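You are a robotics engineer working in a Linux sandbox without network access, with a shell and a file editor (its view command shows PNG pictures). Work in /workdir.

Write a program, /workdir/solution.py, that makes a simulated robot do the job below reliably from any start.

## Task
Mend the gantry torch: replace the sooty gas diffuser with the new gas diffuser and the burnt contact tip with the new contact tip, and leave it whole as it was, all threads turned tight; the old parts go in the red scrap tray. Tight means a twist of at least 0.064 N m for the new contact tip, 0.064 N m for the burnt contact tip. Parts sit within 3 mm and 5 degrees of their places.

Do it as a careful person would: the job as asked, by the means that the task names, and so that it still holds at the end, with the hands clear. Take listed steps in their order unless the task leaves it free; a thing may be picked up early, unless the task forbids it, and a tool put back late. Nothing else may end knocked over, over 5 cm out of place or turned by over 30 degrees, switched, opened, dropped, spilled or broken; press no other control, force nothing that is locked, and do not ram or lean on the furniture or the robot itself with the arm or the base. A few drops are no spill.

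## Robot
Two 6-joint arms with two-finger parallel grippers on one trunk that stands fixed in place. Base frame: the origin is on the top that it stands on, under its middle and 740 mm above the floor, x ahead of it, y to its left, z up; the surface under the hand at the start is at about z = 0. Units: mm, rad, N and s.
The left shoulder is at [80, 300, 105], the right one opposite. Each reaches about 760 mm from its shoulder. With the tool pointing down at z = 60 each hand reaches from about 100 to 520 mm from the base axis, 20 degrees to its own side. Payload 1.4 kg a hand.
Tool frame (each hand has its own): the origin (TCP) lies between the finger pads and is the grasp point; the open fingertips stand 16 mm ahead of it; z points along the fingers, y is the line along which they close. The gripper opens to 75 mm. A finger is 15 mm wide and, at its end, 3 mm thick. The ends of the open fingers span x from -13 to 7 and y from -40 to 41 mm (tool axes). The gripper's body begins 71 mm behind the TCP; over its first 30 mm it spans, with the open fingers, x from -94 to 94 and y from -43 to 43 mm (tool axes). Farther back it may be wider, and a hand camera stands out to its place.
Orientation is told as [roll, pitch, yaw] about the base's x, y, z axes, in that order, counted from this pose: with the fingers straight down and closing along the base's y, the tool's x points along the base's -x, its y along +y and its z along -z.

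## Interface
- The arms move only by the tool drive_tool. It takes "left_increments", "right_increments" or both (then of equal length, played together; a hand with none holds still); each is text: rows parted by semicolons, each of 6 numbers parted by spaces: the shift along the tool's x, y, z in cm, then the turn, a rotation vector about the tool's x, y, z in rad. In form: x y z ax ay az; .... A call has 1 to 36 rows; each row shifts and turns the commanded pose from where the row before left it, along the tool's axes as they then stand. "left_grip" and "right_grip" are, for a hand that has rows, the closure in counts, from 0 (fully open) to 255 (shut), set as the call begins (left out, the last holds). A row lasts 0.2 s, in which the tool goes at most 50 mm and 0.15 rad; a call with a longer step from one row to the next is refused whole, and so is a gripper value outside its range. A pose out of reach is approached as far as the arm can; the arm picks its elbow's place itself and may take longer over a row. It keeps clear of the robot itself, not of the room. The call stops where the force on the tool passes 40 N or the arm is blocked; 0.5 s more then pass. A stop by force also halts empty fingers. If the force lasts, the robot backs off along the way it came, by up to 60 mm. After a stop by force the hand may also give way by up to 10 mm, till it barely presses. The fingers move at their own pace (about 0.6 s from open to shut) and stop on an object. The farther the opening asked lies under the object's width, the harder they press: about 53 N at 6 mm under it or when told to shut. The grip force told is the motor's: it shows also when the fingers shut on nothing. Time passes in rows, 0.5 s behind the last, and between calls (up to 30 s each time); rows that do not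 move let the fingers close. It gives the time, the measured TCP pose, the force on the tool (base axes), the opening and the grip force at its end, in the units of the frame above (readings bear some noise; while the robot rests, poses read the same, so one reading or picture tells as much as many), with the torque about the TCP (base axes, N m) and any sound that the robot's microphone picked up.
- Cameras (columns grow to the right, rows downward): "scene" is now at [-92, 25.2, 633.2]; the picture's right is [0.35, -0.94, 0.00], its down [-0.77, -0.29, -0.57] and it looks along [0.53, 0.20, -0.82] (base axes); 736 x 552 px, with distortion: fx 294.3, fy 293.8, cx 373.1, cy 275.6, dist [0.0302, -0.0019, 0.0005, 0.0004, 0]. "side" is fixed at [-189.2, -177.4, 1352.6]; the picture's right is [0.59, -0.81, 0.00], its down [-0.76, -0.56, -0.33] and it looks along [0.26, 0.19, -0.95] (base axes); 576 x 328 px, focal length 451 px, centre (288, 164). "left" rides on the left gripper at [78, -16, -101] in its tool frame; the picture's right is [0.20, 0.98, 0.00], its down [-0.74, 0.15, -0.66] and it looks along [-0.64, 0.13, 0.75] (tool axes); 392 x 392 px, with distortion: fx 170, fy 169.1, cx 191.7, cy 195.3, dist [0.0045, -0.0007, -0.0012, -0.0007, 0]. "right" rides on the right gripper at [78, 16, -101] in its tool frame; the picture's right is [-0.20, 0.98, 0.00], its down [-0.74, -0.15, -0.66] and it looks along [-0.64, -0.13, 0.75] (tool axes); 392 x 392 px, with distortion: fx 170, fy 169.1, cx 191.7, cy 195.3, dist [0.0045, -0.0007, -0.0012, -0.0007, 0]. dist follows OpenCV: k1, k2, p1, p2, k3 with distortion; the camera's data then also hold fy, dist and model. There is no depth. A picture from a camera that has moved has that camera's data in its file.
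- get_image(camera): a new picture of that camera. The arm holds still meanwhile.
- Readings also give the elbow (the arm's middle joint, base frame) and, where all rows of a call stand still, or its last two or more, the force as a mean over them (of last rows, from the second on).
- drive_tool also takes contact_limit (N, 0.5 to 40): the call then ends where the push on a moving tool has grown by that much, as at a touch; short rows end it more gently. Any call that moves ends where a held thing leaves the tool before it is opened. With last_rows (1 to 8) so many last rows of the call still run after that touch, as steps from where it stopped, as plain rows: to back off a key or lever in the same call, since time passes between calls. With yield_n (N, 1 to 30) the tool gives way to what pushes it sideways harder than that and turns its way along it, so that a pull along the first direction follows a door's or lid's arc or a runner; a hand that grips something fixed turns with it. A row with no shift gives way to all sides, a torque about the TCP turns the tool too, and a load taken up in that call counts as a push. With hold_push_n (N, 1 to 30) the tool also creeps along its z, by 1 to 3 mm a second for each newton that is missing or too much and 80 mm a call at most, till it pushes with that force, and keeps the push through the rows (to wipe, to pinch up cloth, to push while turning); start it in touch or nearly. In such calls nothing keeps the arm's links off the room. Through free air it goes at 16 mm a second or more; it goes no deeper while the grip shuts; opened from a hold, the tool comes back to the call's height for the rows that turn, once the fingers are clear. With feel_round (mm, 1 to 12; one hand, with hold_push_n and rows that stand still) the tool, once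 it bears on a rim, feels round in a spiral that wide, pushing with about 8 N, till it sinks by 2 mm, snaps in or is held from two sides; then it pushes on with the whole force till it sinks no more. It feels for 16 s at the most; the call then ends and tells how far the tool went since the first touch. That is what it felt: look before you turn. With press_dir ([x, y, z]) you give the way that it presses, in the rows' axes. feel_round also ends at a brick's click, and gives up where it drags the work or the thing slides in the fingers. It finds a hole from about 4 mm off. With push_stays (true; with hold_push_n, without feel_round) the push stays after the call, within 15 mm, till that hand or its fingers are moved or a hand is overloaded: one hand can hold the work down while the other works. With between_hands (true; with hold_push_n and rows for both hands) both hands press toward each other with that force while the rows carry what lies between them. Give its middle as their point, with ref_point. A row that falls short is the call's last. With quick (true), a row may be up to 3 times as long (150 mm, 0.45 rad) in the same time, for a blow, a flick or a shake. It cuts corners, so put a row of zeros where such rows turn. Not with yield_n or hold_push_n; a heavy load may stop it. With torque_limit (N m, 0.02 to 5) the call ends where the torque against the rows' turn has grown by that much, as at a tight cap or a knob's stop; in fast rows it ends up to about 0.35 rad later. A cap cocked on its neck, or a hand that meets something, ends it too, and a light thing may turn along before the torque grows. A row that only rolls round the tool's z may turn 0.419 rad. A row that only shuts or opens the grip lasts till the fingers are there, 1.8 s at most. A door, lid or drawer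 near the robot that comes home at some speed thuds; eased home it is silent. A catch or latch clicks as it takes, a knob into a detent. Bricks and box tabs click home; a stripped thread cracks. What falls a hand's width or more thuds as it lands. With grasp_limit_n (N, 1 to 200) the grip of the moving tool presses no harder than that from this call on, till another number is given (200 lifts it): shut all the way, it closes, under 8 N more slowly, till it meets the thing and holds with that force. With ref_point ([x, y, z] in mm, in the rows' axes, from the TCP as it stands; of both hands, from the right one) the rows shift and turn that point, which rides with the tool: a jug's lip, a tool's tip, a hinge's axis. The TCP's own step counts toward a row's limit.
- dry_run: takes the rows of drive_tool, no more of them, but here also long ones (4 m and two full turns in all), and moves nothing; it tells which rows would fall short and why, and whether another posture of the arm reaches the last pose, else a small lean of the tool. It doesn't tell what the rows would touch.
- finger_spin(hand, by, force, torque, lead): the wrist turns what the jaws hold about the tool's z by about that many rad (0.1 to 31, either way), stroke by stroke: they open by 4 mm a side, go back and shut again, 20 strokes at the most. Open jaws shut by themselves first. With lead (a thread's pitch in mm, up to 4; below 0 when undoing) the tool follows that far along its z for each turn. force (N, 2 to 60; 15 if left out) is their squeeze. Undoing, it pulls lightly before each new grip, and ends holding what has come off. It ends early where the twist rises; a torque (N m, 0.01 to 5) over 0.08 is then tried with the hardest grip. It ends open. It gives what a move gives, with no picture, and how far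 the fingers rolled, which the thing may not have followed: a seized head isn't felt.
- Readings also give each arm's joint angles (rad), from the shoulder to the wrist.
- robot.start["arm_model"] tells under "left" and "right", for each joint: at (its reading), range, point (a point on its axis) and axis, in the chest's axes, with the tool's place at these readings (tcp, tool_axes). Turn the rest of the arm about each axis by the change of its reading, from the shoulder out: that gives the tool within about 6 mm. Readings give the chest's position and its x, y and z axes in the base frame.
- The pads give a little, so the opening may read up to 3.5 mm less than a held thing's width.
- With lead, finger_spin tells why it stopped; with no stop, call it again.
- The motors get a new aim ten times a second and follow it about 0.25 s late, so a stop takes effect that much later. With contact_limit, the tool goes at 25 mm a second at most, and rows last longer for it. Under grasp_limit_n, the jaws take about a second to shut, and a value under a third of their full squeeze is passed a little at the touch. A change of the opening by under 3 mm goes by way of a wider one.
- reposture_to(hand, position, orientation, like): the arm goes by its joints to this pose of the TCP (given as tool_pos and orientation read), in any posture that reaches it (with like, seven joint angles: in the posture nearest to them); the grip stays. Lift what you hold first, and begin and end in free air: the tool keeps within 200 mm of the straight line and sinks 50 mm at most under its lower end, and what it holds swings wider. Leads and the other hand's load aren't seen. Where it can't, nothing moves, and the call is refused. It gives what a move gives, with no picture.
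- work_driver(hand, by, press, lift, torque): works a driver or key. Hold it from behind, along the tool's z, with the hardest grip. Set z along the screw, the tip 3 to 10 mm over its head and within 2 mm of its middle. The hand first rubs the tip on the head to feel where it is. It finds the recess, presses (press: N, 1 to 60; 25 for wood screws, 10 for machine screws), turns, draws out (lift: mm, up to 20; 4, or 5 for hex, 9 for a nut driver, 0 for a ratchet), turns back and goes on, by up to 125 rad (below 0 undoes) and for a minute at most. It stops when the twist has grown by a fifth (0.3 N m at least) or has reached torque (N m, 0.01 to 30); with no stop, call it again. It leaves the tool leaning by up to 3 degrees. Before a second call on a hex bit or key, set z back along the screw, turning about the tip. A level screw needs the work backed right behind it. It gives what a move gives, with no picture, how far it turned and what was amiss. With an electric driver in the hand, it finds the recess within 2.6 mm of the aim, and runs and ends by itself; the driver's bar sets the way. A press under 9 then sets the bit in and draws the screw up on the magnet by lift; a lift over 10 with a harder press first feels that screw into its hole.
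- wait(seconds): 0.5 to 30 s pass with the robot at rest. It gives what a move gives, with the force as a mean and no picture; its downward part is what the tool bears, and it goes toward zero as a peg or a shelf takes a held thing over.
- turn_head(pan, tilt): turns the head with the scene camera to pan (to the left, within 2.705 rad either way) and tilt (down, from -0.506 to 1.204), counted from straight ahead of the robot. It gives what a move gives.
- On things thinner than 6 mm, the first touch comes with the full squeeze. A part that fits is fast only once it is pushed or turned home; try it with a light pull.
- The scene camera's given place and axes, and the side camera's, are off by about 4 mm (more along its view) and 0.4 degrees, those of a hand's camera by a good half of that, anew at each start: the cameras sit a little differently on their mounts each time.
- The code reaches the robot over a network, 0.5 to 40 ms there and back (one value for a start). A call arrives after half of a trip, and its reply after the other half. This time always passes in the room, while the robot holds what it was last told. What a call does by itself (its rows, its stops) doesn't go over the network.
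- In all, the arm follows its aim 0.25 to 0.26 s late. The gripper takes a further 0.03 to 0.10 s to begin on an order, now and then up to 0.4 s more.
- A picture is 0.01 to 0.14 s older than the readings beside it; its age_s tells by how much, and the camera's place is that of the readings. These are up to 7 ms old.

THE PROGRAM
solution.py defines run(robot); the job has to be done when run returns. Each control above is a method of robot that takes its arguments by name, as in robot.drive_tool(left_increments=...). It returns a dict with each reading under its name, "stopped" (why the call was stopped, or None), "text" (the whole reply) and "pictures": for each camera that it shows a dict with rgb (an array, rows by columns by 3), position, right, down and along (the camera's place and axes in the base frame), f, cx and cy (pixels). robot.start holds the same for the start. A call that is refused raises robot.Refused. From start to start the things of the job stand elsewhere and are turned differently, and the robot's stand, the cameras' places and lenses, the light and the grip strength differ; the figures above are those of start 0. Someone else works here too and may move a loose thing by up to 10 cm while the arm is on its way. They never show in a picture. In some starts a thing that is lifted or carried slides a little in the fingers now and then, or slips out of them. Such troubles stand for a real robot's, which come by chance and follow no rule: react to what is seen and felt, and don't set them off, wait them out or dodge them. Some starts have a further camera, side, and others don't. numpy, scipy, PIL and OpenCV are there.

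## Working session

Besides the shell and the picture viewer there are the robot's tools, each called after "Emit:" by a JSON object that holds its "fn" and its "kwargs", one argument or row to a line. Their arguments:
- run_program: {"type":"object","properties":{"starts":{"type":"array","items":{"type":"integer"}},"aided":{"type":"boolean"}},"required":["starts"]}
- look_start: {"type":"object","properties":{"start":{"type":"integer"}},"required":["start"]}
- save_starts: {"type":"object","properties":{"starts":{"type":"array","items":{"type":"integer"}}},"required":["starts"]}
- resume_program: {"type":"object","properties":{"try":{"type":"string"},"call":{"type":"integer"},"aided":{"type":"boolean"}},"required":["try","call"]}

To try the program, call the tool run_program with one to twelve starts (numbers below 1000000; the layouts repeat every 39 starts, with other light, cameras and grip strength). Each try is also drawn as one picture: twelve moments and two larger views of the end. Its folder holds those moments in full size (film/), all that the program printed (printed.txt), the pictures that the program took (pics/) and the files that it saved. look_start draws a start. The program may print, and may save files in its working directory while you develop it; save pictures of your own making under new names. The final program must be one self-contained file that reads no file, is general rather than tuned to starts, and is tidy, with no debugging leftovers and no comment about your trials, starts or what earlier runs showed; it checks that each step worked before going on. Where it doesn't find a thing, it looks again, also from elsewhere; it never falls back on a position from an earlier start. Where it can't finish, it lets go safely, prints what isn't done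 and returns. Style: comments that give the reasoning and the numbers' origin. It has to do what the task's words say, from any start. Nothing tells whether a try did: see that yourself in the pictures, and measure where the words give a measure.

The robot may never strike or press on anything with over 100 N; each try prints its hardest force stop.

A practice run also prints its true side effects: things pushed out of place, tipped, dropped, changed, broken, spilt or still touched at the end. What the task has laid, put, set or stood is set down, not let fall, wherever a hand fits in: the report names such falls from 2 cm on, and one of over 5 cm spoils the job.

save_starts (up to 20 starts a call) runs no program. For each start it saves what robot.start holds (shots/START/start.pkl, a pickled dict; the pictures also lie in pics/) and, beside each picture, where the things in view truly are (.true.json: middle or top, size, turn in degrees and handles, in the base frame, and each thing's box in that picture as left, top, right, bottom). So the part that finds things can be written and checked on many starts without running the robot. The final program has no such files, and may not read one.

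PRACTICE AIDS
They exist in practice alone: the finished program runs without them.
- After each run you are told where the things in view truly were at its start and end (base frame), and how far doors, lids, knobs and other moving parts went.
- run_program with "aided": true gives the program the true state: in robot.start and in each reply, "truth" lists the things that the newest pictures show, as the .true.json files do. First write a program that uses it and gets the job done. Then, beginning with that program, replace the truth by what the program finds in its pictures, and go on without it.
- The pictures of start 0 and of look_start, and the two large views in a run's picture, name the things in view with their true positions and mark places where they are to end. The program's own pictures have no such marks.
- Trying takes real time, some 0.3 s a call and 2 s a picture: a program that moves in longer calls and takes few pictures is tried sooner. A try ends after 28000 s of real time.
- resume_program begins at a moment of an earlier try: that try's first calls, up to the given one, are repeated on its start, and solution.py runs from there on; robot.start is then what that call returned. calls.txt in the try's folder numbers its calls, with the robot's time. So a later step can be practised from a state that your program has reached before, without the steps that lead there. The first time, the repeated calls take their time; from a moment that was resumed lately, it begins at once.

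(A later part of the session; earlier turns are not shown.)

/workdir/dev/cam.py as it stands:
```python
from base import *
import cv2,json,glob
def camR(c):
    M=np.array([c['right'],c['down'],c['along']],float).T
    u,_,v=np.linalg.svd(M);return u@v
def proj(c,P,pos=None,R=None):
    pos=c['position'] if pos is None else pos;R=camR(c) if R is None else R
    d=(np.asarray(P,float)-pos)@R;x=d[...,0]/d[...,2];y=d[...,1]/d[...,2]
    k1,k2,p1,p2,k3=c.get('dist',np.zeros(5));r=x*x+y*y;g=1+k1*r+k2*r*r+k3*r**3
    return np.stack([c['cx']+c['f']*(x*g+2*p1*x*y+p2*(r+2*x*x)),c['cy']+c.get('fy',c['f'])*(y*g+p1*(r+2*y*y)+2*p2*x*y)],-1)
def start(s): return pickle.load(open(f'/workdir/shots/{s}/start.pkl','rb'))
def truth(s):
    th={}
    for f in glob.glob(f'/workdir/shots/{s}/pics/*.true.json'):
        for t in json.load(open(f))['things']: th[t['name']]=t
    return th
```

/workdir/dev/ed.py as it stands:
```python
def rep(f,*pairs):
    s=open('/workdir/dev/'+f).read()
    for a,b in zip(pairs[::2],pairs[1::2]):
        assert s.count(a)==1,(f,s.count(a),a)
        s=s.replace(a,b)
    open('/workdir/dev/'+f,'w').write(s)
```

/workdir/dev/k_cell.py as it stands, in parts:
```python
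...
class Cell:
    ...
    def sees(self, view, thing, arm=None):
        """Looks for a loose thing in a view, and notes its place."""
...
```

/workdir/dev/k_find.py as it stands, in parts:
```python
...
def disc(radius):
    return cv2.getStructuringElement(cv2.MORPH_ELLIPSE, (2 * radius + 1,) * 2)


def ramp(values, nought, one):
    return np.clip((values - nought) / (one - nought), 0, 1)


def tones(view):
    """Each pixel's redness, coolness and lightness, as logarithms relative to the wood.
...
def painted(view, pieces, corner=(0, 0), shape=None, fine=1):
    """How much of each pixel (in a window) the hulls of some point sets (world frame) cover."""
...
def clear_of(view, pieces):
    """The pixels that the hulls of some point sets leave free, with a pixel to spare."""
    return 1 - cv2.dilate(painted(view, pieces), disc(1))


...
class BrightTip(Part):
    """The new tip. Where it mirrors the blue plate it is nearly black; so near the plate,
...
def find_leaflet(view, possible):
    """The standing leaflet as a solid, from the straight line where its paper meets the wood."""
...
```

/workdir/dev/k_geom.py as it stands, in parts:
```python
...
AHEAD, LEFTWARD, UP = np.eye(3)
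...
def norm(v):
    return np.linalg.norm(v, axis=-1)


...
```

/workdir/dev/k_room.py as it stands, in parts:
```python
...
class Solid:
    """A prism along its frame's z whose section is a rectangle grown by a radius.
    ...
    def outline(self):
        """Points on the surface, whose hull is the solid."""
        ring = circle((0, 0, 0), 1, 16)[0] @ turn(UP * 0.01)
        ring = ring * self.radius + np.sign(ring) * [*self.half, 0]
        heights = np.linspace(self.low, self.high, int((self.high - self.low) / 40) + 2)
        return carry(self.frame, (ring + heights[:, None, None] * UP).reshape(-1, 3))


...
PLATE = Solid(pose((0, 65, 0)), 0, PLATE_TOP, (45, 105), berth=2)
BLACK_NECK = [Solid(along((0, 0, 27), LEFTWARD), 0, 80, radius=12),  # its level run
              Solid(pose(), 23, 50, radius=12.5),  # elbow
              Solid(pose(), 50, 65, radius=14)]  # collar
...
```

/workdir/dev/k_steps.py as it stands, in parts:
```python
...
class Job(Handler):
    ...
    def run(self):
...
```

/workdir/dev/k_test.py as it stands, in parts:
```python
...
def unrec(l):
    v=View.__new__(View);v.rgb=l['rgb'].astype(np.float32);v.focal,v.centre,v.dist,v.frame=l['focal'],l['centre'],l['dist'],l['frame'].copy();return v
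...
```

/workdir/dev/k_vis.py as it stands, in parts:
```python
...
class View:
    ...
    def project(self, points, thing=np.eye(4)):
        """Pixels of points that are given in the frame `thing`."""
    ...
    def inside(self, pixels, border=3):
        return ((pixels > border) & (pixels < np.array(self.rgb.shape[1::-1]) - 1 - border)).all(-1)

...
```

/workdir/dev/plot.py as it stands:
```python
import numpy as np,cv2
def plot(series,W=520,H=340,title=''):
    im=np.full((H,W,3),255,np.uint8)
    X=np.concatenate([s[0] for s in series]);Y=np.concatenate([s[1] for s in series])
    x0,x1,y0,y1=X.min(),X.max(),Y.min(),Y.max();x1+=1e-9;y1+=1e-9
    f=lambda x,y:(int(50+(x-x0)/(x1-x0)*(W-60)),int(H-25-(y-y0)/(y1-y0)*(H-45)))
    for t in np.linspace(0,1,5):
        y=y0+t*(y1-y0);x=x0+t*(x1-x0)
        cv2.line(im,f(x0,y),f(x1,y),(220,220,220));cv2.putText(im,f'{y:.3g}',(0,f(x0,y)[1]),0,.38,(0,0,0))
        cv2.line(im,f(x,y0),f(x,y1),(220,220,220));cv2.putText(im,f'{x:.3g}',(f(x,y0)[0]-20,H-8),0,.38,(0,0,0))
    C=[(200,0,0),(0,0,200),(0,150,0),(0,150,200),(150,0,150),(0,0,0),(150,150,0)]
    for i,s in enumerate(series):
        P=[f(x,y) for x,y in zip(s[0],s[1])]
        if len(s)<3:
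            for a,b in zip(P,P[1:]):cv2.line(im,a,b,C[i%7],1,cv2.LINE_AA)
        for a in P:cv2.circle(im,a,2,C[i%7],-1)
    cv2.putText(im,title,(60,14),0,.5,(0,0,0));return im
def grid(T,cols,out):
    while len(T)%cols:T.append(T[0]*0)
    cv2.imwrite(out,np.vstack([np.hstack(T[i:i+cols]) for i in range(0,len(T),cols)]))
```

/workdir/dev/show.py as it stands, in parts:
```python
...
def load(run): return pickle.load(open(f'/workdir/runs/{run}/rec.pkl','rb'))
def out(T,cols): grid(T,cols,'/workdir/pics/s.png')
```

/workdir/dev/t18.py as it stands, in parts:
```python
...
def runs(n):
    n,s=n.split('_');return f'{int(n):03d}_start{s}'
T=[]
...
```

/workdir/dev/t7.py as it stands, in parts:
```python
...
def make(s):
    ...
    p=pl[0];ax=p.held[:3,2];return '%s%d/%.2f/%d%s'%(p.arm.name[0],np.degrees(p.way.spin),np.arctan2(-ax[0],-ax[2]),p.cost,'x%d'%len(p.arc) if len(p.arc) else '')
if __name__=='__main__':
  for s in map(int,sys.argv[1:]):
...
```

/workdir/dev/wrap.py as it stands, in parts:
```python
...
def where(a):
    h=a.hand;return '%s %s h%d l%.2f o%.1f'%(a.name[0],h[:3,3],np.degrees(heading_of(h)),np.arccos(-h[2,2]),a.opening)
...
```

```bash
cd /workdir/dev && cat show.py; cat k_cell.py | sed -n 1,301p
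```

```text
from k_test import *
from plot import grid
def draw(v,sets=(),sc=2,box=None,gamma=1,tag=''):
    x,y,w,h=box or (0,0,v.rgb.shape[1],v.rgb.shape[0]);x=int(np.clip(x,0,v.rgb.shape[1]-w));y=int(np.clip(y,0,v.rgb.shape[0]-h))
    im=cv2.resize((255*(v.rgb[y:y+h,x:x+w,::-1]/255)**gamma).astype(np.uint8),None,fx=sc,fy=sc,interpolation=cv2.INTER_CUBIC)
    for U,c in zip(sets,[(0,255,0),(255,0,255),(0,255,255),(255,255,0),(0,0,255)]*9):
        for u in np.reshape(U,(-1,2)): cv2.circle(im,tuple(((u-[x,y]+.5)*sc*8).astype(int).tolist()),6,c,-1,cv2.LINE_AA,3)
    cv2.putText(im,str(tag),(3,14),0,.5,(0,255,255));return im
def around(v,p,w,h=None):
    h=h or w;u=v.project(np.array(p,float));return (u[0]-w/2,u[1]-h/2,w,h)
def load(run): return pickle.load(open(f'/workdir/runs/{run}/rec.pkl','rb'))
def out(T,cols): grid(T,cols,'/workdir/pics/s.png')
from k_find import *

# ---------------------------------------------------------------------------
# The work cell: what stands where, looking, and getting about
# ---------------------------------------------------------------------------

HEADINGS = np.radians(np.arange(-180, 180, 15))


class Cell:
    def __init__(self, robot):
        self.robot = robot
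        self.arms = [Arm(robot, name) for name in ("right", "left")]
        # Sizes from the hand cameras' pictures and the jaws' opening. The tips are held on the
        # hexagon, the nozzle on its straight part, the diffuser clear of the seat below it.
        self.nozzle = Nozzle("nozzle", copper, NOZZLE, 65, 52, 27.5, 10)
        self.old_tip = Part("burnt contact tip", soot, TIP, 94, 20, 11, 4)
        self.new_tip = BrightTip("new contact tip", copper, TIP, 94, 20, 11, 4)
        self.old_diffuser = Part("sooty gas diffuser", soot, DIFFUSER, 79, 13, 20, 0)
        self.new_diffuser = WhiteRing("new gas diffuser", grey, DIFFUSER, 79, 13, 20, 0)
        self.tray = Tray("scrap tray", scarlet, (50, 65), 32)
        self.rack = Box("tip rack", grey, (15, 45), 16)
        self.nozzle.blank = [circle(self.nozzle.length * UP, 11.5)[0]]  # its white mouth
        for part in self.nozzle, self.old_tip, self.old_diffuser:
            part.mounted, part.frame = True, part.home
        self.things = [self.tray, self.rack, self.new_tip, self.new_diffuser,
                       self.nozzle, self.old_tip, self.old_diffuser]
        self.base = self.head = self.overview = None
        self.fixtures, self.leaflet = [], []

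    # -- what is where

    def placed(self, *without):
        return [thing for thing in self.things if thing.frame is not None and thing not in without]

    def solids(self, arm, *without):
        """Everything that stands on the bench, as far as it is known, and the arm at rest."""
        return (self.fixtures + self.leaflet + [solid for thing in self.placed(*without) for solid in thing.solids()]
                + [solid for other in self.arms if other is not arm for solid in arm_solids(other)])

    def room(self, arm, *without):
        """The bench ends some 240 mm outside a shoulder at the least, and a wall may follow;
        the hand goes farther out only for a thing that lies there."""
        across = [carry(inverse(self.base), thing.centre)[1] for thing in self.placed()]
        sides = [Solid(self.base @ pose((0, side * (max(530, 170 + max(side * y for y in across)) + 100), 0)),
                       0, 900, (900, 100)) for side in (1, -1)]
        return Room(arm, [BENCH, PLATE] + sides + self.solids(arm, *without))

    def in_tray(self, part):
        return (isinstance(part, Part) and part.frame is not None and self.tray.frame is not None
                and self.tray.floor.spans(part.centre))

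    def on_bench(self, place):
        x, y, _ = carry(inverse(self.base), place)
        return -60 < x < 600 and abs(y) < 600

    def shown(self, view, arm, thing, *riders):
        """The pixels that are not taken up by what is already known, or by the hand itself."""
        without, shades = (thing, *riders), tones(view)
        pieces = [solid.outline() for solid in self.solids(arm, self.rack, *without)
                  if solid not in self.leaflet + BLACK_NECK]
        if self.tray in self.placed(*without) and thing.tone is not soot:
            pieces.append(carry(self.tray.frame, self.tray.pieces[0]))
        if arm:
            hand = arm.hand
            balls = hand_spheres(arm.name, arm.opening)[:-3]
            corners = np.vstack([np.eye(3), -np.eye(3)])
            pieces += [carry(hand, ball[:3] + 1.3 * ball[3] * corners) for ball in balls]
            if arm.load and arm.load not in without:
                pieces += [carry(hand @ arm.held, piece) for piece in arm.load.pieces]
        shown = clear_of(view, pieces)
        # Copper that shows well within the black neck stands in front of it.
        neck = np.uint8(clear_of(view, [solid.outline() for solid in BLACK_NECK]) == 0)
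        before = cv2.erode(neck, disc(3)) * shown * (thing.tone is copper) * (copper(*shades) > 0.5)
        before = cv2.dilate(cv2.morphologyEx(np.uint8(before), cv2.MORPH_OPEN, disc(1)), disc(8))
        shown = shown * np.maximum(1 - neck, before)
        # The leaflet and the rack are white all round. So they end where wood begins, or a dark
        # part that lies on it; the parts in the leaflet's drawings don't touch the wood.
        white = self.leaflet + (self.rack.solids() if self.rack in self.placed(thing) else [])
        insides = [clear_of(view, [solid.outline()]) == 0 for solid in white]
        inside = np.any([neck < 0, *insides], 0)
        bench = wood(*shades) | (thing.tone is not grey) & (thing.tone(*shades) > 0.2)
        bench = cv2.morphologyEx(np.uint8(bench & (shown > 0)), cv2.MORPH_OPEN, np.ones((3, 3)))
        labels = cv2.connectedComponents(bench)[1]
        islands = cv2.connectedComponents(np.uint8(inside & ~np.isin(labels, labels[~inside & (bench > 0)])))[1]
        largest = [np.bincount(islands[mask & (islands > 0)], minlength=1).argmax() for mask in insides]
        return shown * ((islands == 0) | ~np.isin(islands, largest))

    def sees(self, view, thing, arm=None):
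        """Looks for a loose thing in a view, and notes its place."""
        reach = np.inf
        if isinstance(thing, Part):
            reach = 30 * thing.width if arm else reach  # farther off, it is under six pixels wide
            thing.floors = [PLATE, *[tray.floor for tray in self.placed() if tray is self.tray], BENCH]
        before, riders = thing.frame, [part for part in self.things if thing is self.tray and self.in_tray(part)]
        found = thing.find(view, self.shown(view, arm, thing, *riders),
                           lambda place: self.on_bench(place) and norm(place - view.eye) < reach)
        for part in riders:
            part.frame = pose((thing.frame - before)[:3, 3]) @ part.frame
        if found and isinstance(thing, Part) and thing.standing:
            # Against the black neck a part looks longer, and so farther; but it can't be in the neck.
            out = thing.centre * FLAT - np.clip(thing.centre[1], 0, 80) * LEFTWARD
            thing.frame = pose(unit(out) * max(13 + thing.radius - norm(out), 0)) @ thing.frame
        return found

    def share_seen(self, view, part, frame):
        """How much of a part's outline, were it at `frame`, has the part's colour."""
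        cover = painted(view, [carry(frame, piece) for piece in part.pieces])
        cover = cv2.erode(cover, disc(1))
        return (part.tone(*tones(view)) * cover).sum() / (cover.sum() + 1e-9)

    # -- the head camera

    def head_picture(self):
        picture = self.robot.get_image(camera="scene")["pictures"]["scene"]
        return View(picture, given_pose(picture))

    def set_up(self):
        """Clears the head camera's view and ties the world frame to the torch."""
        for arm in self.arms:
            # A hand may begin just in front of the leaflet or just beside it. So it first
            # goes outward and a little back, and only then all the way back and up.
            arm.take(arm.reply)
            aside = pose((-25, 55 * SIDE[arm.name], 0)) @ arm.hand
            arm.move(aside, arm.shoulder @ hand_at((205, 65 * SIDE[arm.name], 85), 0, 0.3))
            arm.get_in_step()
            arm.follow(np.linspace(arm.link, PARKED[arm.name], 6)[1:])
        for pan in 0, 0.4, -0.4:
            self.robot.turn_head(pan=pan, tilt=1.0)
            view = self.head_picture()
            torch = find_torch(view)
            if torch is not None:
                break
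        else:
            raise Trouble("the torch is not to be seen")
        self.head = inverse(torch)
        self.base = inverse(pose(torch[:3, 3] * FLAT, turn(UP * turn_of(torch[:3, :3])[2])))
        self.fixtures = TORCH + robot_solids(self.base)
        for arm in self.arms:
            arm.shoulder = self.base @ arm.shoulder_in_base
        view.frame = self.head @ view.frame
        self.survey(view)

    def survey(self, view=None):
        """Finds the leaflet and all loose things afresh. What is not seen is taken to have stayed."""
        if view is None:
            self.park()
            view = self.head_picture()
            view.frame = self.head @ view.frame
        self.overview = view
        self.leaflet = find_leaflet(view, self.on_bench) or self.leaflet
        loose = [thing for thing in self.things if not thing.mounted
                 and all(thing is not arm.load for arm in self.arms)]
        return [thing for thing in loose if self.sees(view, thing)]

    def free_spots(self, arm, part):
        """Bare places on the bench, best first: apart from other things, handy to arm and torch."""
        spots = carry(self.base, np.mgrid[50:430:25, -400:401:25, :1].reshape(3, -1).T)
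        pixels = self.overview.project(spots[:, None] + np.vstack([circle((0, 0, 0), r)[0] for r in (10, 22, 34)]))
        bare = map_coordinates(1.0 * wood(*tones(self.overview)), pixels.T[::-1], order=0).min(0)
        room = Room(arm, [PLATE] + self.solids(arm, part))
        others = [thing.centre for thing in self.placed(part) if isinstance(thing, Part) and not thing.mounted]
        scored = []
        for spot in spots[bare > 0]:
            gap = room.gaps(np.array([[*spot + 10 * UP, 0]])).min()
            apart = min([norm(spot - centre) for centre in others] + [150])
            if gap > 40:
                scored.append((0.35 * norm(spot) + 0.4 * abs(norm((spot - arm.shoulder[:3, 3]) * FLAT) - 330)
                               - 1.5 * min(gap, 70) - apart, spot))
        return [spot for _, spot in sorted(scored, key=lambda entry: entry[0])]

    # -- getting about

    def spheres(self, arm):
        spheres = hand_spheres(arm.name, arm.opening)
        return np.vstack([spheres, arm.load.spheres(arm.held)]) if arm.load else spheres

    def travel(self, arm, hand, *then, margin=0.0, slack=0.0):
        """Takes the hand to a pose if there is a way, also on to the poses `then` and `slack`
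        mm round the last of them, for the corrections to come."""
        path = self.room(arm).route(arm.angles_for(hand), self.spheres(arm), margin)
        around = [pose(shift) @ last for last in then[-1:] for shift in circle(-slack * UP, slack, 4)[0]]
        if path is None or not arm.allows(path, [*then, *around]):
            return False
        arm.trail.append([*path[::-1], arm.link])
        arm.follow(path)
        return True

    def park(self):
        """Where no direct way is found, an arm goes back the way it came until there is one."""
        for arm in self.arms:
            while not is_parked(arm):
                path = self.room(arm).route(PARKED[arm.name], self.spheres(arm))
                if path is not None and arm.allows(path, []):
                    arm.follow(path)
                    break
                if not arm.trail:
                    raise Trouble(f"the {arm.name} arm has no way back")
                arm.follow(arm.trail.pop())
            arm.trail.clear()

    def vantage(self, arm, target, height, used=(), margin=0.0):
        """Takes the hand to where its camera has the target well clear of the fingers, from a
        heading far from the `used` ones. False if it can't."""
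        room, spheres, options = self.room(arm), self.spheres(arm), []
        # The picture is free from -0.15 to 0.65 rad off the fingers' direction.
        for lean, slant, drop in product((0.32, 0.45, 0.6), (0.3, 0.17, 0.05), (0, 35)):
            eye = (hand_at((height - drop) * UP, 0, lean) @ arm.mount)[:3, 3]
            back = eye[0] + eye[2] * np.tan(lean + slant)
            for heading in HEADINGS:
                hand = hand_at(target + (height - drop) * UP - back * turn(UP * heading)[:, 0], heading, lean)
                novelty = min([abs(wrapped(heading - other)) for other in used] + [1.0])
                options.append((room.cost(hand, spheres, margin) + 8 * (lean - slant) + drop / 12 - 12 * novelty, hand))
        options = sorted((o for o in options if np.isfinite(o[0])), key=lambda option: option[0])
        return any(self.travel(arm, hand, margin=margin) for _, hand in options[:12])

    # -- the hand cameras

    def look(self, arm):
        """A picture from the hand. Whatever it shows of the plate corrects the arm's errors."""
        view = arm.picture()
        self.sight_torch(arm, view)
        return view

    def sight_torch(self, arm, view):
        slopes = arm.camera_slopes()
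        doubt = slopes @ arm.doubt @ slopes.T
        start = np.zeros(6) if arm.sighted else rough_torch(view, doubt)
        if start is None:
            return False
        top = max([101] + [part.seat + part.length for part in self.things if part.mounted])
        into_hand = inverse(arm.hand)

        def edges(torch, reach):
            return plate_edges(view, torch, reach, lambda points: in_torch(points, top)
                               | in_hand(carry(into_hand @ torch, points), arm.opening))

        near = np.trace(doubt[:3, :3]) < 2.5**2
        step, covariance, agreeing = match(view, edges, np.eye(4), doubt,
                                           (4, 3, 2.5) if near else (8, 6, 4, 3, 2.5), start)
        # A whole view of the plate gives some 150 edges; a first fit must have most of them.
        if agreeing < (40 if arm.sighted else 90):
            return False
        view.frame = inverse(nudge(step)) @ view.frame
        arm.learn(view.frame, covariance)
        arm.sighted = True
        return True

    def calibrate(self, arm):
        """The readings are off by degrees and centimetres. Views of the plate from three
        headings measure that; until the first is fitted, the hand keeps 45 mm from everything."""
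        self.park()
        used, views, fingers = [], 0, False
        for _ in range(7):
            height, margin = ((150 + 25 * (views == 1), 10) if arm.sighted else (215, 45))
            if not self.vantage(arm, 55 * LEFTWARD, height, used, margin):
                break
            used.append(heading_of(arm.hand))
            view = arm.picture()
            fingers = fingers or arm.find_fingers(view)
            views += self.sight_torch(arm, view)
            if fingers and views >= 3:
                arm.calibrated = True
                return
        raise Trouble(f"the {arm.name} hand's camera gets no good view of the plate")

    def search(self, thing, maybe_mounted=False):
        """Finds a loose thing: with the head camera, else with the hands' cameras, first
        round the torch, which hides what stands behind it, then all over the bench."""
        if thing in self.survey():
            return
        grid = carry(self.base, [(x, y, 0) for y in (-150, 150, -380, 380) for x in (300, 130, 450)])
        for target, count in [(np.zeros(3), 2), *((place, 1) for place in grid)]:
            for arm in sorted(self.arms, key=lambda arm: norm(arm.shoulder[:3, 3] - target))[:count]:
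                used = []
                while len(used) < count and not arm.load and self.vantage(arm, target, 175, used, 5):
                    used.append(heading_of(arm.hand))
                    view = self.look(arm)
                    if maybe_mounted and count > 1 and self.share_seen(view, thing, raised(thing.home, 3)) > 0.6:
                        thing.mounted, thing.frame = True, raised(thing.home, thing.play)
                    if thing.mounted or self.sees(view, thing, arm) and self.confirm(thing, used[-1:]):
                        return self.park()
                self.park()
        thing.refuted.clear()  # one of those may have been the right place after all
        raise Trouble(f"the {thing.name} is not to be found")

    def confirm(self, thing, used):
        """A half-hidden part that stands can look like one that lies farther off. So the hands
        look at its place from new headings, until two views agree."""
        for arm in sorted(self.arms, key=lambda arm: (is_parked(arm), norm(arm.shoulder[:3, 3] - thing.centre))):
            for _ in range(2):
                before = thing.centre
                if arm.load or not self.vantage(arm, before * FLAT, 165, used, 5):
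                    break
                used = [*used, heading_of(arm.hand)]
                if self.sees(self.look(arm), thing, arm) and norm(thing.centre - before) < 8:
                    return True
            self.park()
        thing.refuted.append(thing.centre)
        thing.frame = None
        return False
```

```bash
cd /workdir/runs && df -h /workdir | tail -1; for d in */; do if [ -f $d/rec.pkl ]; then s=${d##*start}; s=${s%/}; m=$((s%39)); if [ $m = 1 -o $m = 4 -o $m = 8 ]; then echo -n "$d($m) "; fi; fi; done; echo; ls -d 05[0-3]*
```

```text
/dev/vda        252G   13G   69G  16% /
022_start1/(1) 022_start4/(4) 022_start8/(8) 024_start1/(1) 026_start1/(1) 037_start40/(1) 038_start43/(4) 038_start47/(8) 040_start43/(4) 040_start47/(8) 042_start79/(1) 043_start82/(4) 043_start86/(8) 050_start118/(1) 050_start121/(4) 050_start125/(8) 053_start157/(1) 053_start160/(4) 053_start164/(8) 
050_start116
050_start117
050_start118
050_start119
050_start120
050_start121
050_start122
050_start123
050_start124
050_start125
050_start126
050_start127
051_start128
051_start129
051_start130
051_start131
051_start132
051_start133
051_start134
051_start135
051_start136
051_start137
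051_start138
051_start139
052_start140
052_start141
052_start142
052_start143
052_start144
052_start145
052_start146
052_start148
052_start149
052_start150
052_start151
052_start152
053_start153
053_start154
053_start155
053_start156
053_start157
053_start158
053_start159
053_start160
053_start161
053_start162
053_start163
053_start164
```

```bash
cd /workdir/dev && cat > t29.py <<'EOF'
# benchmark of the new tip's finder, view by view: t29.py variant run_start ...
from k_steps import *
import k_find
from t7 import make
from show import *
import sys
def runs(n):
    n,s=n.split('_');return f'{int(n):03d}_start{s}'
class Fake: pass
def variant(name):
    if name=='cur':return
    w0,w1,r=[float(x) for x in name.split(',')]
    def own_of(self,view):
        redness,coolness,lightness=tones(view)
        own=self.tone(redness,coolness,lightness)
        if w0>0:
            own=np.maximum(own,ramp(redness-coolness,w0,w1)*ramp(redness,0.02,0.07)*ramp(redness,0.85,0.7))
        if r>0:
            gleam=ramp(lightness,0.0,0.1)*ramp(coolness,0.35,0.25)
            own=np.maximum(own,gleam*cv2.morphologyEx(own.astype(np.float32),cv2.MORPH_CLOSE,disc(int(r))))
        return own
    def likeness(self,view,shown):
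        redness,coolness,lightness=tones(view);own=own_of(self,view)
        near = (painted(view, [Solid(PLATE.frame, 0, 36, PLATE.half, 6).outline()])
                * clear_of(view, [solid.outline() for solid in BLACK_NECK]))
        both = np.maximum(own, near * ramp(lightness, -0.6, -0.9) * ramp(coolness, 1.2, 0.9))
        count, labels = cv2.connectedComponents(cv2.morphologyEx(np.uint8(both * shown > 0.5), cv2.MORPH_OPEN, disc(1)))
        coppery = np.bincount(labels.ravel(), own.ravel(), count) > 0.25 * np.bincount(labels.ravel(), None, count)
        return np.where(coppery[labels], both, own)
    k_find.BrightTip.likeness=likeness
def replay(run):
    s=int(run.split('_')[1])%39;L=load(runs(run));j=make(s);th=j.new_tip;true=th.frame.copy();th.frame=None;real=j.arms;R=[]
    for i,l in enumerate(L):
        v=unrec(l)
        if l['load']==th.name:break
        for t in j.things:
            if t is not th:t.frame=l['things'][t.name];t.mounted=t.frame is not None and t.frame[2,3]>50
        arm=None
        if l['tag']=='survey':j.leaflet=find_leaflet(v,j.on_bench) or j.leaflet;j.arms=real
        else:
            if i<2 or (i<5 and l['h']=='left'):continue
            arm=Fake();arm.name=l['h'];arm.hand=l['hand'];arm.opening=l['opening'];arm.held=l['held']
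            arm.load=l['load'] and [t for t in j.things if t.name==l['load']][0];j.arms=[a for a in real if a.name!=arm.name]
        tr=l['truth'].get(th.name);th.frame=None;th.votes=0
        r=j.sees(v,th,arm)
        near=tr is not None and (not arm or norm(tr[0]-v.eye)<330 and v.inside(v.project(tr[0]),10))
        if r:
            err=np.nan if tr is None else norm((th.centre-tr[0])[:2]);vt=th.votes
            if true[2,2]>.7:margin=vt[0]-vt[1:].max()
            else:
                k=np.argmax([p[:3,2]@true[:3,2] for p in th.postures]);k-=1
                margin=max(vt[1+(k+d)%36] for d in(-1,0,1))-max(vt[0],*[vt[1+(k+18+d)%36] for d in(-1,0,1)])
            R.append((i,arm is not None,th.fit,err,margin,norm(th.centre-v.eye)))
        elif near:R.append((i,arm is not None,0,np.nan,np.nan,norm(tr[0]-v.eye)))
    return np.array(R,float).reshape(-1,6)
if __name__=='__main__':
    variant(sys.argv[1]);A={}
    for a in sys.argv[2:]:
        R=A[a]=replay(a);o=a
        for h in 0,1:
            r=R[R[:,1]==h];f=r[r[:,2]>0]
            o+=' | %s n%d miss%d fit%.2f err%.1f/%.1f mar%.3f wrong%d'%('hand' if h else 'head',len(r),len(r)-len(f),*((np.mean(f[:,2]),np.nanmedian(f[:,3]),np.nanmax(f[:,3]),np.mean(f[:,4]),(f[:,4]<0).sum()) if len(f) else (0,)*5))
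        print(o,flush=True)
    R=np.vstack(list(A.values()))
    for h in 0,1:
        r=R[R[:,1]==h];f=r[r[:,2]>0]
        print('ALL',sys.argv[1],'hand' if h else 'head',len(r),'miss',len(r)-len(f),'fit %.3f'%f[:,2].mean(),'err',np.nanpercentile(f[:,3],[50,90,100]).round(1),'margin %.3f'%f[:,4].mean(),'wrong',(f[:,4]<0).sum(),'false',np.isnan(f[:,3]).sum())
    pickle.dump(A,open('/tmp/t29_%s_%s.pkl'%(sys.argv[1],sys.argv[2]),'wb'))
EOF
LY="53_160 53_157 53_164 50_118 50_121 50_125 43_82 43_86 42_79 40_43 40_47"
(python3 t29.py cur $LY > /tmp/a.txt 2>&1 &  python3 t29.py 0.1,0.24,4 $LY > /tmp/b.txt 2>&1; wait); cat /tmp/a.txt /tmp/b.txt
```

```text
53_160 | head n9 miss0 fit0.71 err2.6/2.8 mar0.060 wrong0 | hand n15 miss0 fit0.79 err1.2/2.5 mar0.030 wrong3
53_157 | head n9 miss0 fit0.84 err1.4/1.6 mar0.021 wrong0 | hand n7 miss0 fit0.82 err1.8/2.8 mar0.043 wrong0
53_164 | head n9 miss0 fit0.78 err0.7/0.9 mar0.025 wrong0 | hand n7 miss1 fit0.80 err3.0/3.8 mar0.026 wrong0
50_118 | head n7 miss0 fit0.81 err2.0/2.2 mar0.038 wrong0 | hand n4 miss1 fit0.83 err3.6/3.9 mar0.059 wrong0
50_121 | head n7 miss1 fit0.63 err4.8/5.2 mar0.011 wrong0 | hand n12 miss0 fit0.79 err1.0/2.7 mar0.036 wrong2
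50_125 | head n7 miss0 fit0.77 err2.1/2.4 mar0.025 wrong0 | hand n4 miss1 fit0.78 err1.5/1.5 mar0.017 wrong1
43_82 | head n7 miss0 fit0.69 err3.7/3.9 mar0.028 wrong0 | hand n10 miss0 fit0.76 err1.0/3.2 mar0.020 wrong3
43_86 | head n7 miss0 fit0.74 err3.0/3.2 mar0.016 wrong0 | hand n4 miss1 fit0.78 err1.8/2.2 mar0.020 wrong0
42_79 | head n7 miss0 fit0.81 err2.4/2.6 mar0.051 wrong0 | hand n4 miss0 fit0.84 err1.8/3.1 mar0.058 wrong0
40_43 | head n7 miss0 fit0.73 err3.1/3.2 mar0.041 wrong0 | hand n30 miss2 fit0.76 err1.1/2.2 mar0.042 wrong1
40_47 | head n7 miss0 fit0.80 err0.8/1.0 mar0.014 wrong0 | hand n5 miss1 fit0.78 err1.9/3.3 mar0.015 wrong0
ALL cur head 83 miss 1 fit 0.759 err [2.3 3.8 5.2] margin 0.031 wrong 0 false 0
ALL cur hand 102 miss 7 fit 0.784 err [1.5 2.7 3.9] margin 0.035 wrong 10 false 0
53_160 | head n9 miss0 fit0.76 err1.5/1.5 mar0.022 wrong0 | hand n15 miss0 fit0.79 err1.3/2.8 mar0.016 wrong3
53_157 | head n9 miss0 fit0.83 err0.7/1.2 mar0.025 wrong0 | hand n7 miss0 fit0.79 err1.9/3.0 mar0.032 wrong0
53_164 | head n9 miss0 fit0.83 err2.8/2.9 mar0.061 wrong0 | hand n7 miss1 fit0.80 err3.7/4.4 mar0.023 wrong0
50_118 | head n7 miss0 fit0.79 err2.9/3.2 mar0.023 wrong0 | hand n4 miss1 fit0.79 err3.7/4.1 mar0.035 wrong0
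50_121 | head n7 miss0 fit0.73 err2.2/2.7 mar0.016 wrong1 | hand n13 miss0 fit0.79 err1.4/2.8 mar0.012 wrong4
50_125 | head n7 miss0 fit0.81 err2.9/3.0 mar0.034 wrong0 | hand n4 miss1 fit0.76 err1.4/1.5 mar0.014 wrong1
43_82 | head n7 miss0 fit0.76 err1.6/1.7 mar0.016 wrong0 | hand n10 miss0 fit0.79 err1.4/2.0 mar0.006 wrong3
43_86 | head n7 miss0 fit0.78 err3.2/3.4 mar0.038 wrong0 | hand n4 miss1 fit0.76 err1.6/2.2 mar0.011 wrong1
42_79 | head n7 miss0 fit0.84 err1.2/1.6 mar0.033 wrong0 | hand n4 miss0 fit0.82 err1.5/1.9 mar0.046 wrong0
40_43 | head n7 miss0 fit0.79 err1.1/1.1 mar0.036 wrong0 | hand n30 miss0 fit0.82 err0.4/2.4 mar0.032 wrong1
40_47 | head n7 miss0 fit0.82 err1.4/1.6 mar0.041 wrong0 | hand n5 miss1 fit0.78 err2.5/3.5 mar0.008 wrong1
ALL 0.1,0.24,4 head 83 miss 0 fit 0.796 err [1.6 3.1 3.4] margin 0.032 wrong 1 false 0
ALL 0.1,0.24,4 hand 103 miss 5 fit 0.800 err [1.3 2.9 4.4] margin 0.022 wrong 14 false 0
```

```bash
cd /workdir/dev && cat > t30.py <<'EOF'
# rectified crops of a lying tip: t30.py run:idx,idx ...
from k_steps import *
from t7 import make
from t29 import runs
from show import *
import sys
T=[]
for a in sys.argv[1:]:
    run,ix=a.split(':');L=load(runs(run));j=make(int(run.split('_')[1])%39);th=j.new_tip;f0=th.frame
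    for i in map(int,ix.split(',')):
        l=L[i];v=unrec(l);c=l['truth'][th.name][0] if th.name in l['truth'] else th.centre;ax=f0[:3,2];sd=np.cross(UP,ax)
        g=np.mgrid[-14:14:.1,-32:32:.1];P=c+g[1][...,None]*ax+g[0][...,None]*sd
        u=v.project(P).astype(np.float32);im=cv2.remap(v.rgb[...,::-1].astype(np.uint8),u[...,0],u[...,1],cv2.INTER_CUBIC)
        cv2.putText(im,'%s %d d%d'%(run,i,norm(c-v.eye)),(3,14),0,.5,(0,255,255));T.append(im)
out(T,3)
EOF
python3 - <<'EOF'
import pickle,numpy as np
np.set_printoptions(precision=3,suppress=True,linewidth=200)
A=pickle.load(open('/tmp/t29_cur_53_160.pkl','rb'))
for k,R in A.items():
    print(k,' '.join('%d:%.2f/%.2f/d%d'%(r[0],r[2],r[4],r[5]) for r in R if r[1]))
EOF
python3 t30.py 53_160:42,43,44,46,8,21 && cp ../pics/s.png ../pics/s1.png
```

```text
53_160 2:0.82/0.06/d289 3:0.76/0.05/d242 5:0.75/0.06/d262 6:0.82/0.04/d346 8:0.87/0.02/d309 9:0.88/0.03/d309 16:0.81/0.04/d259 17:0.80/0.05/d214 21:0.66/-0.05/d231 25:0.83/0.05/d337 26:0.85/0.07/d318 27:0.68/-0.03/d227 28:0.68/-0.04/d210 37:0.85/0.04/d194 38:0.84/0.06/d157
53_157 17:0.78/0.03/d361 25:0.78/0.02/d302 26:0.73/0.02/d273 31:0.88/0.06/d191 32:0.84/0.06/d157 34:0.87/0.06/d189 35:0.86/0.06/d155
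53_164 26:0.72/0.00/d290 27:0.00/nan/d263 30:0.83/0.03/d253 32:0.83/0.03/d256 33:0.76/0.03/d228 38:0.82/0.03/d186 39:0.82/0.03/d166
50_118 23:0.74/0.02/d306 24:0.00/nan/d281 29:0.88/0.07/d194 30:0.85/0.08/d158
50_121 2:0.80/0.06/d288 3:0.76/0.05/d244 5:0.74/0.07/d266 6:0.79/0.05/d348 8:0.84/0.01/d311 9:0.87/0.03/d311 20:0.65/-0.05/d233 24:0.82/0.07/d339 25:0.83/0.06/d320 27:0.73/-0.03/d213 30:0.85/0.05/d192 31:0.86/0.06/d159
50_125 24:0.72/-0.00/d291 25:0.00/nan/d267 30:0.82/0.03/d190 31:0.81/0.02/d169
43_82 2:0.76/0.05/d289 3:0.76/0.04/d239 5:0.76/0.07/d258 6:0.76/0.03/d342 8:0.87/0.03/d305 9:0.68/-0.02/d229 25:0.68/-0.05/d225 26:0.67/-0.05/d209 29:0.85/0.05/d190 30:0.85/0.06/d155
43_86 23:0.73/0.01/d286 24:0.00/nan/d258 29:0.82/0.03/d179 30:0.81/0.02/d160
42_79 22:0.83/0.05/d299 23:0.77/0.04/d272 28:0.89/0.06/d188 29:0.87/0.08/d155
40_43 2:0.79/0.05/d285 3:0.75/0.05/d237 5:0.76/0.06/d262 6:0.81/0.05/d344 8:0.68/-0.03/d306 10:0.78/0.04/d256 11:0.74/0.05/d291 12:0.00/nan/d282 14:0.78/0.04/d256 15:0.77/0.05/d292 27:0.77/0.05/d258 28:0.75/0.05/d291 29:0.00/nan/d282 31:0.82/0.02/d256 32:0.76/0.05/d292 44:0.75/0.05/d255 45:0.75/0.06/d291 46:0.69/0.04/d286 48:0.81/0.04/d254 49:0.79/0.04/d288 61:0.76/0.05/d255 62:0.74/0.06/d291 63:0.65/0.01/d285 65:0.82/0.04/d258 66:0.77/0.06/d292 78:0.76/0.05/d255 79:0.73/0.05/d290 80:0.64/0.03/d286 82:0.80/0.04/d256 83:0.80/0.05/d289
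40_47 22:0.74/0.00/d287 23:0.00/nan/d262 27:0.75/0.00/d372 30:0.81/0.02/d187 31:0.80/0.03/d165
```

View /workdir/pics/s1.png

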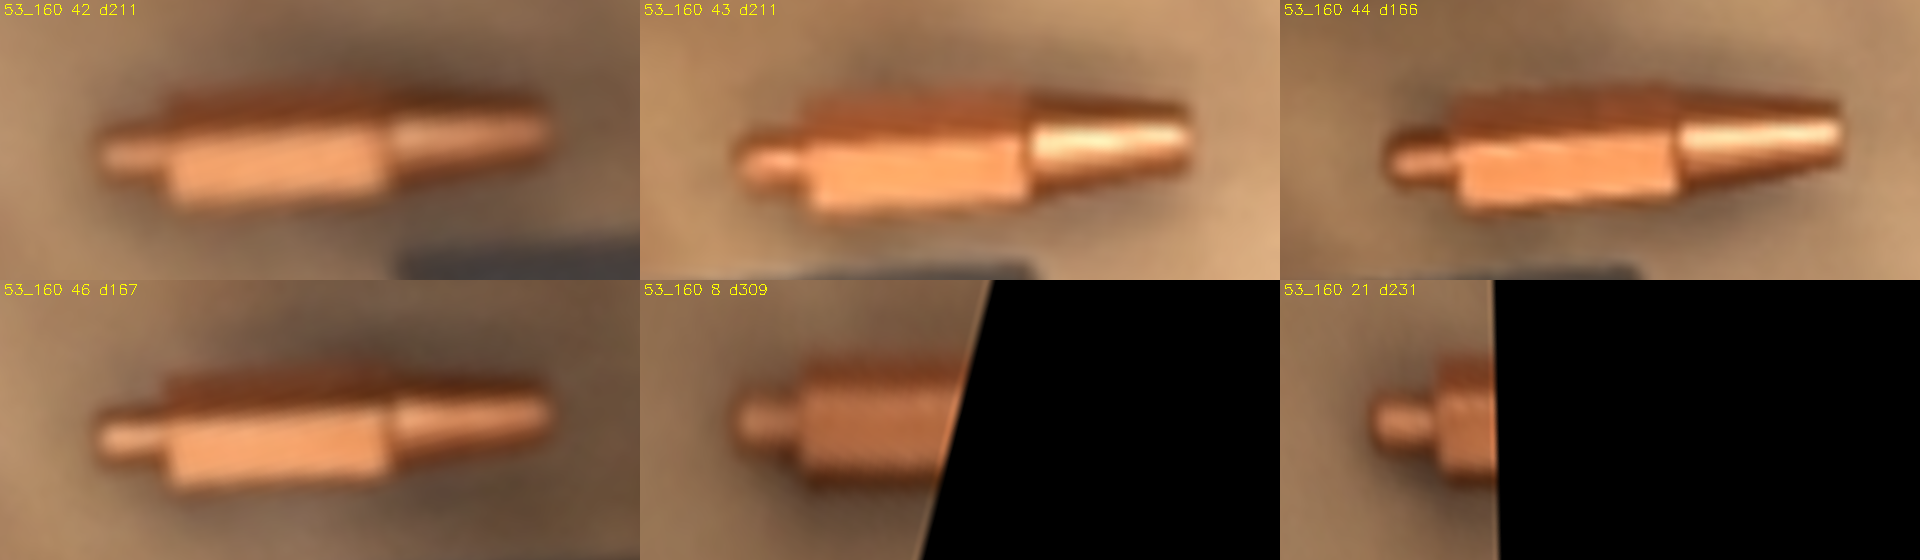

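```bash
cd /workdir/dev && python3 - <<'EOF'
import ed
ed.rep('t29.py','''    w0,w1,r=[float(x) for x in name.split(',')]''','''    w0,w1,r,l0,l1,c0,c1=[float(x) for x in name.split(',')]''',
'''own=self.tone(redness,coolness,lightness)
        if w0''','''own=ramp(redness,c0,c1)*ramp(redness,0.85,0.7)
        if w0''',
'''ramp(redness,0.02,0.07)*ramp(redness,0.85,0.7))''','''ramp(redness,0.02,0.07)*ramp(redness,0.85,0.7)*ramp(lightness,l0,l1))''',
'''        if l['load']==th.name:break''','''        if l['load']==th.name and run!='53_160':break
        if l['load']==th.name:continue''')
EOF
LY="53_160 53_157 53_164 50_118 50_121 50_125 43_82 43_86 42_79 40_47"
for pair in "cur 0.1,0.24,3,-0.1,0.05,0.06,0.2" "0.1,0.24,3,-0.1,0.05,0.1,0.28 0.14,0.28,3,-0.05,0.1,0.12,0.32"; do set -- $pair
(python3 t29.py $1 $LY > /tmp/a.txt 2>&1 &  python3 t29.py $2 $LY > /tmp/b.txt 2>&1; wait); head -1 /tmp/a.txt; tail -2 /tmp/a.txt; head -1 /tmp/b.txt; tail -2 /tmp/b.txt; done
```

```text
53_160 | head n14 miss0 fit0.70 err2.4/2.8 mar0.046 wrong0 | hand n36 miss9 fit0.76 err1.7/4.5 mar0.027 wrong7
ALL cur head 81 miss 1 fit 0.757 err [2.3 3.8 5.2] margin 0.029 wrong 0 false 0
ALL cur hand 93 miss 14 fit 0.784 err [1.7 3.2 4.5] margin 0.030 wrong 13 false 0
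53_160 | head n14 miss0 fit0.77 err1.2/1.5 mar0.037 wrong0 | hand n38 miss0 fit0.83 err1.2/2.8 mar0.047 wrong3
ALL 0.1,0.24,3,-0.1,0.05,0.06,0.2 head 81 miss 0 fit 0.787 err [1.4 2.2 5.7] margin 0.023 wrong 9 false 0
ALL 0.1,0.24,3,-0.1,0.05,0.06,0.2 hand 96 miss 5 fit 0.819 err [1.4 2.8 3.9] margin 0.036 wrong 11 false 0
53_160 | head n14 miss9 fit0.67 err1.1/1.1 mar0.028 wrong0 | hand n33 miss2 fit0.74 err1.1/2.7 mar0.046 wrong0
ALL 0.1,0.24,3,-0.1,0.05,0.1,0.28 head 81 miss 45 fit 0.659 err [2.2 6.2 6.4] margin 0.003 wrong 17 false 0
ALL 0.1,0.24,3,-0.1,0.05,0.1,0.28 hand 83 miss 16 fit 0.739 err [1.3 2.5 4.9] margin 0.039 wrong 2 false 0
53_160 | head n14 miss14 fit0.00 err0.0/0.0 mar0.000 wrong0 | hand n29 miss16 fit0.68 err0.7/1.8 mar0.038 wrong0
ALL 0.14,0.28,3,-0.05,0.1,0.12,0.32 head 81 miss 81 fit nan err nan margin nan wrong 0 false 0
ALL 0.14,0.28,3,-0.05,0.1,0.12,0.32 hand 73 miss 41 fit 0.675 err [1.2 2.1 3.6] margin 0.034 wrong 0 false 0
```

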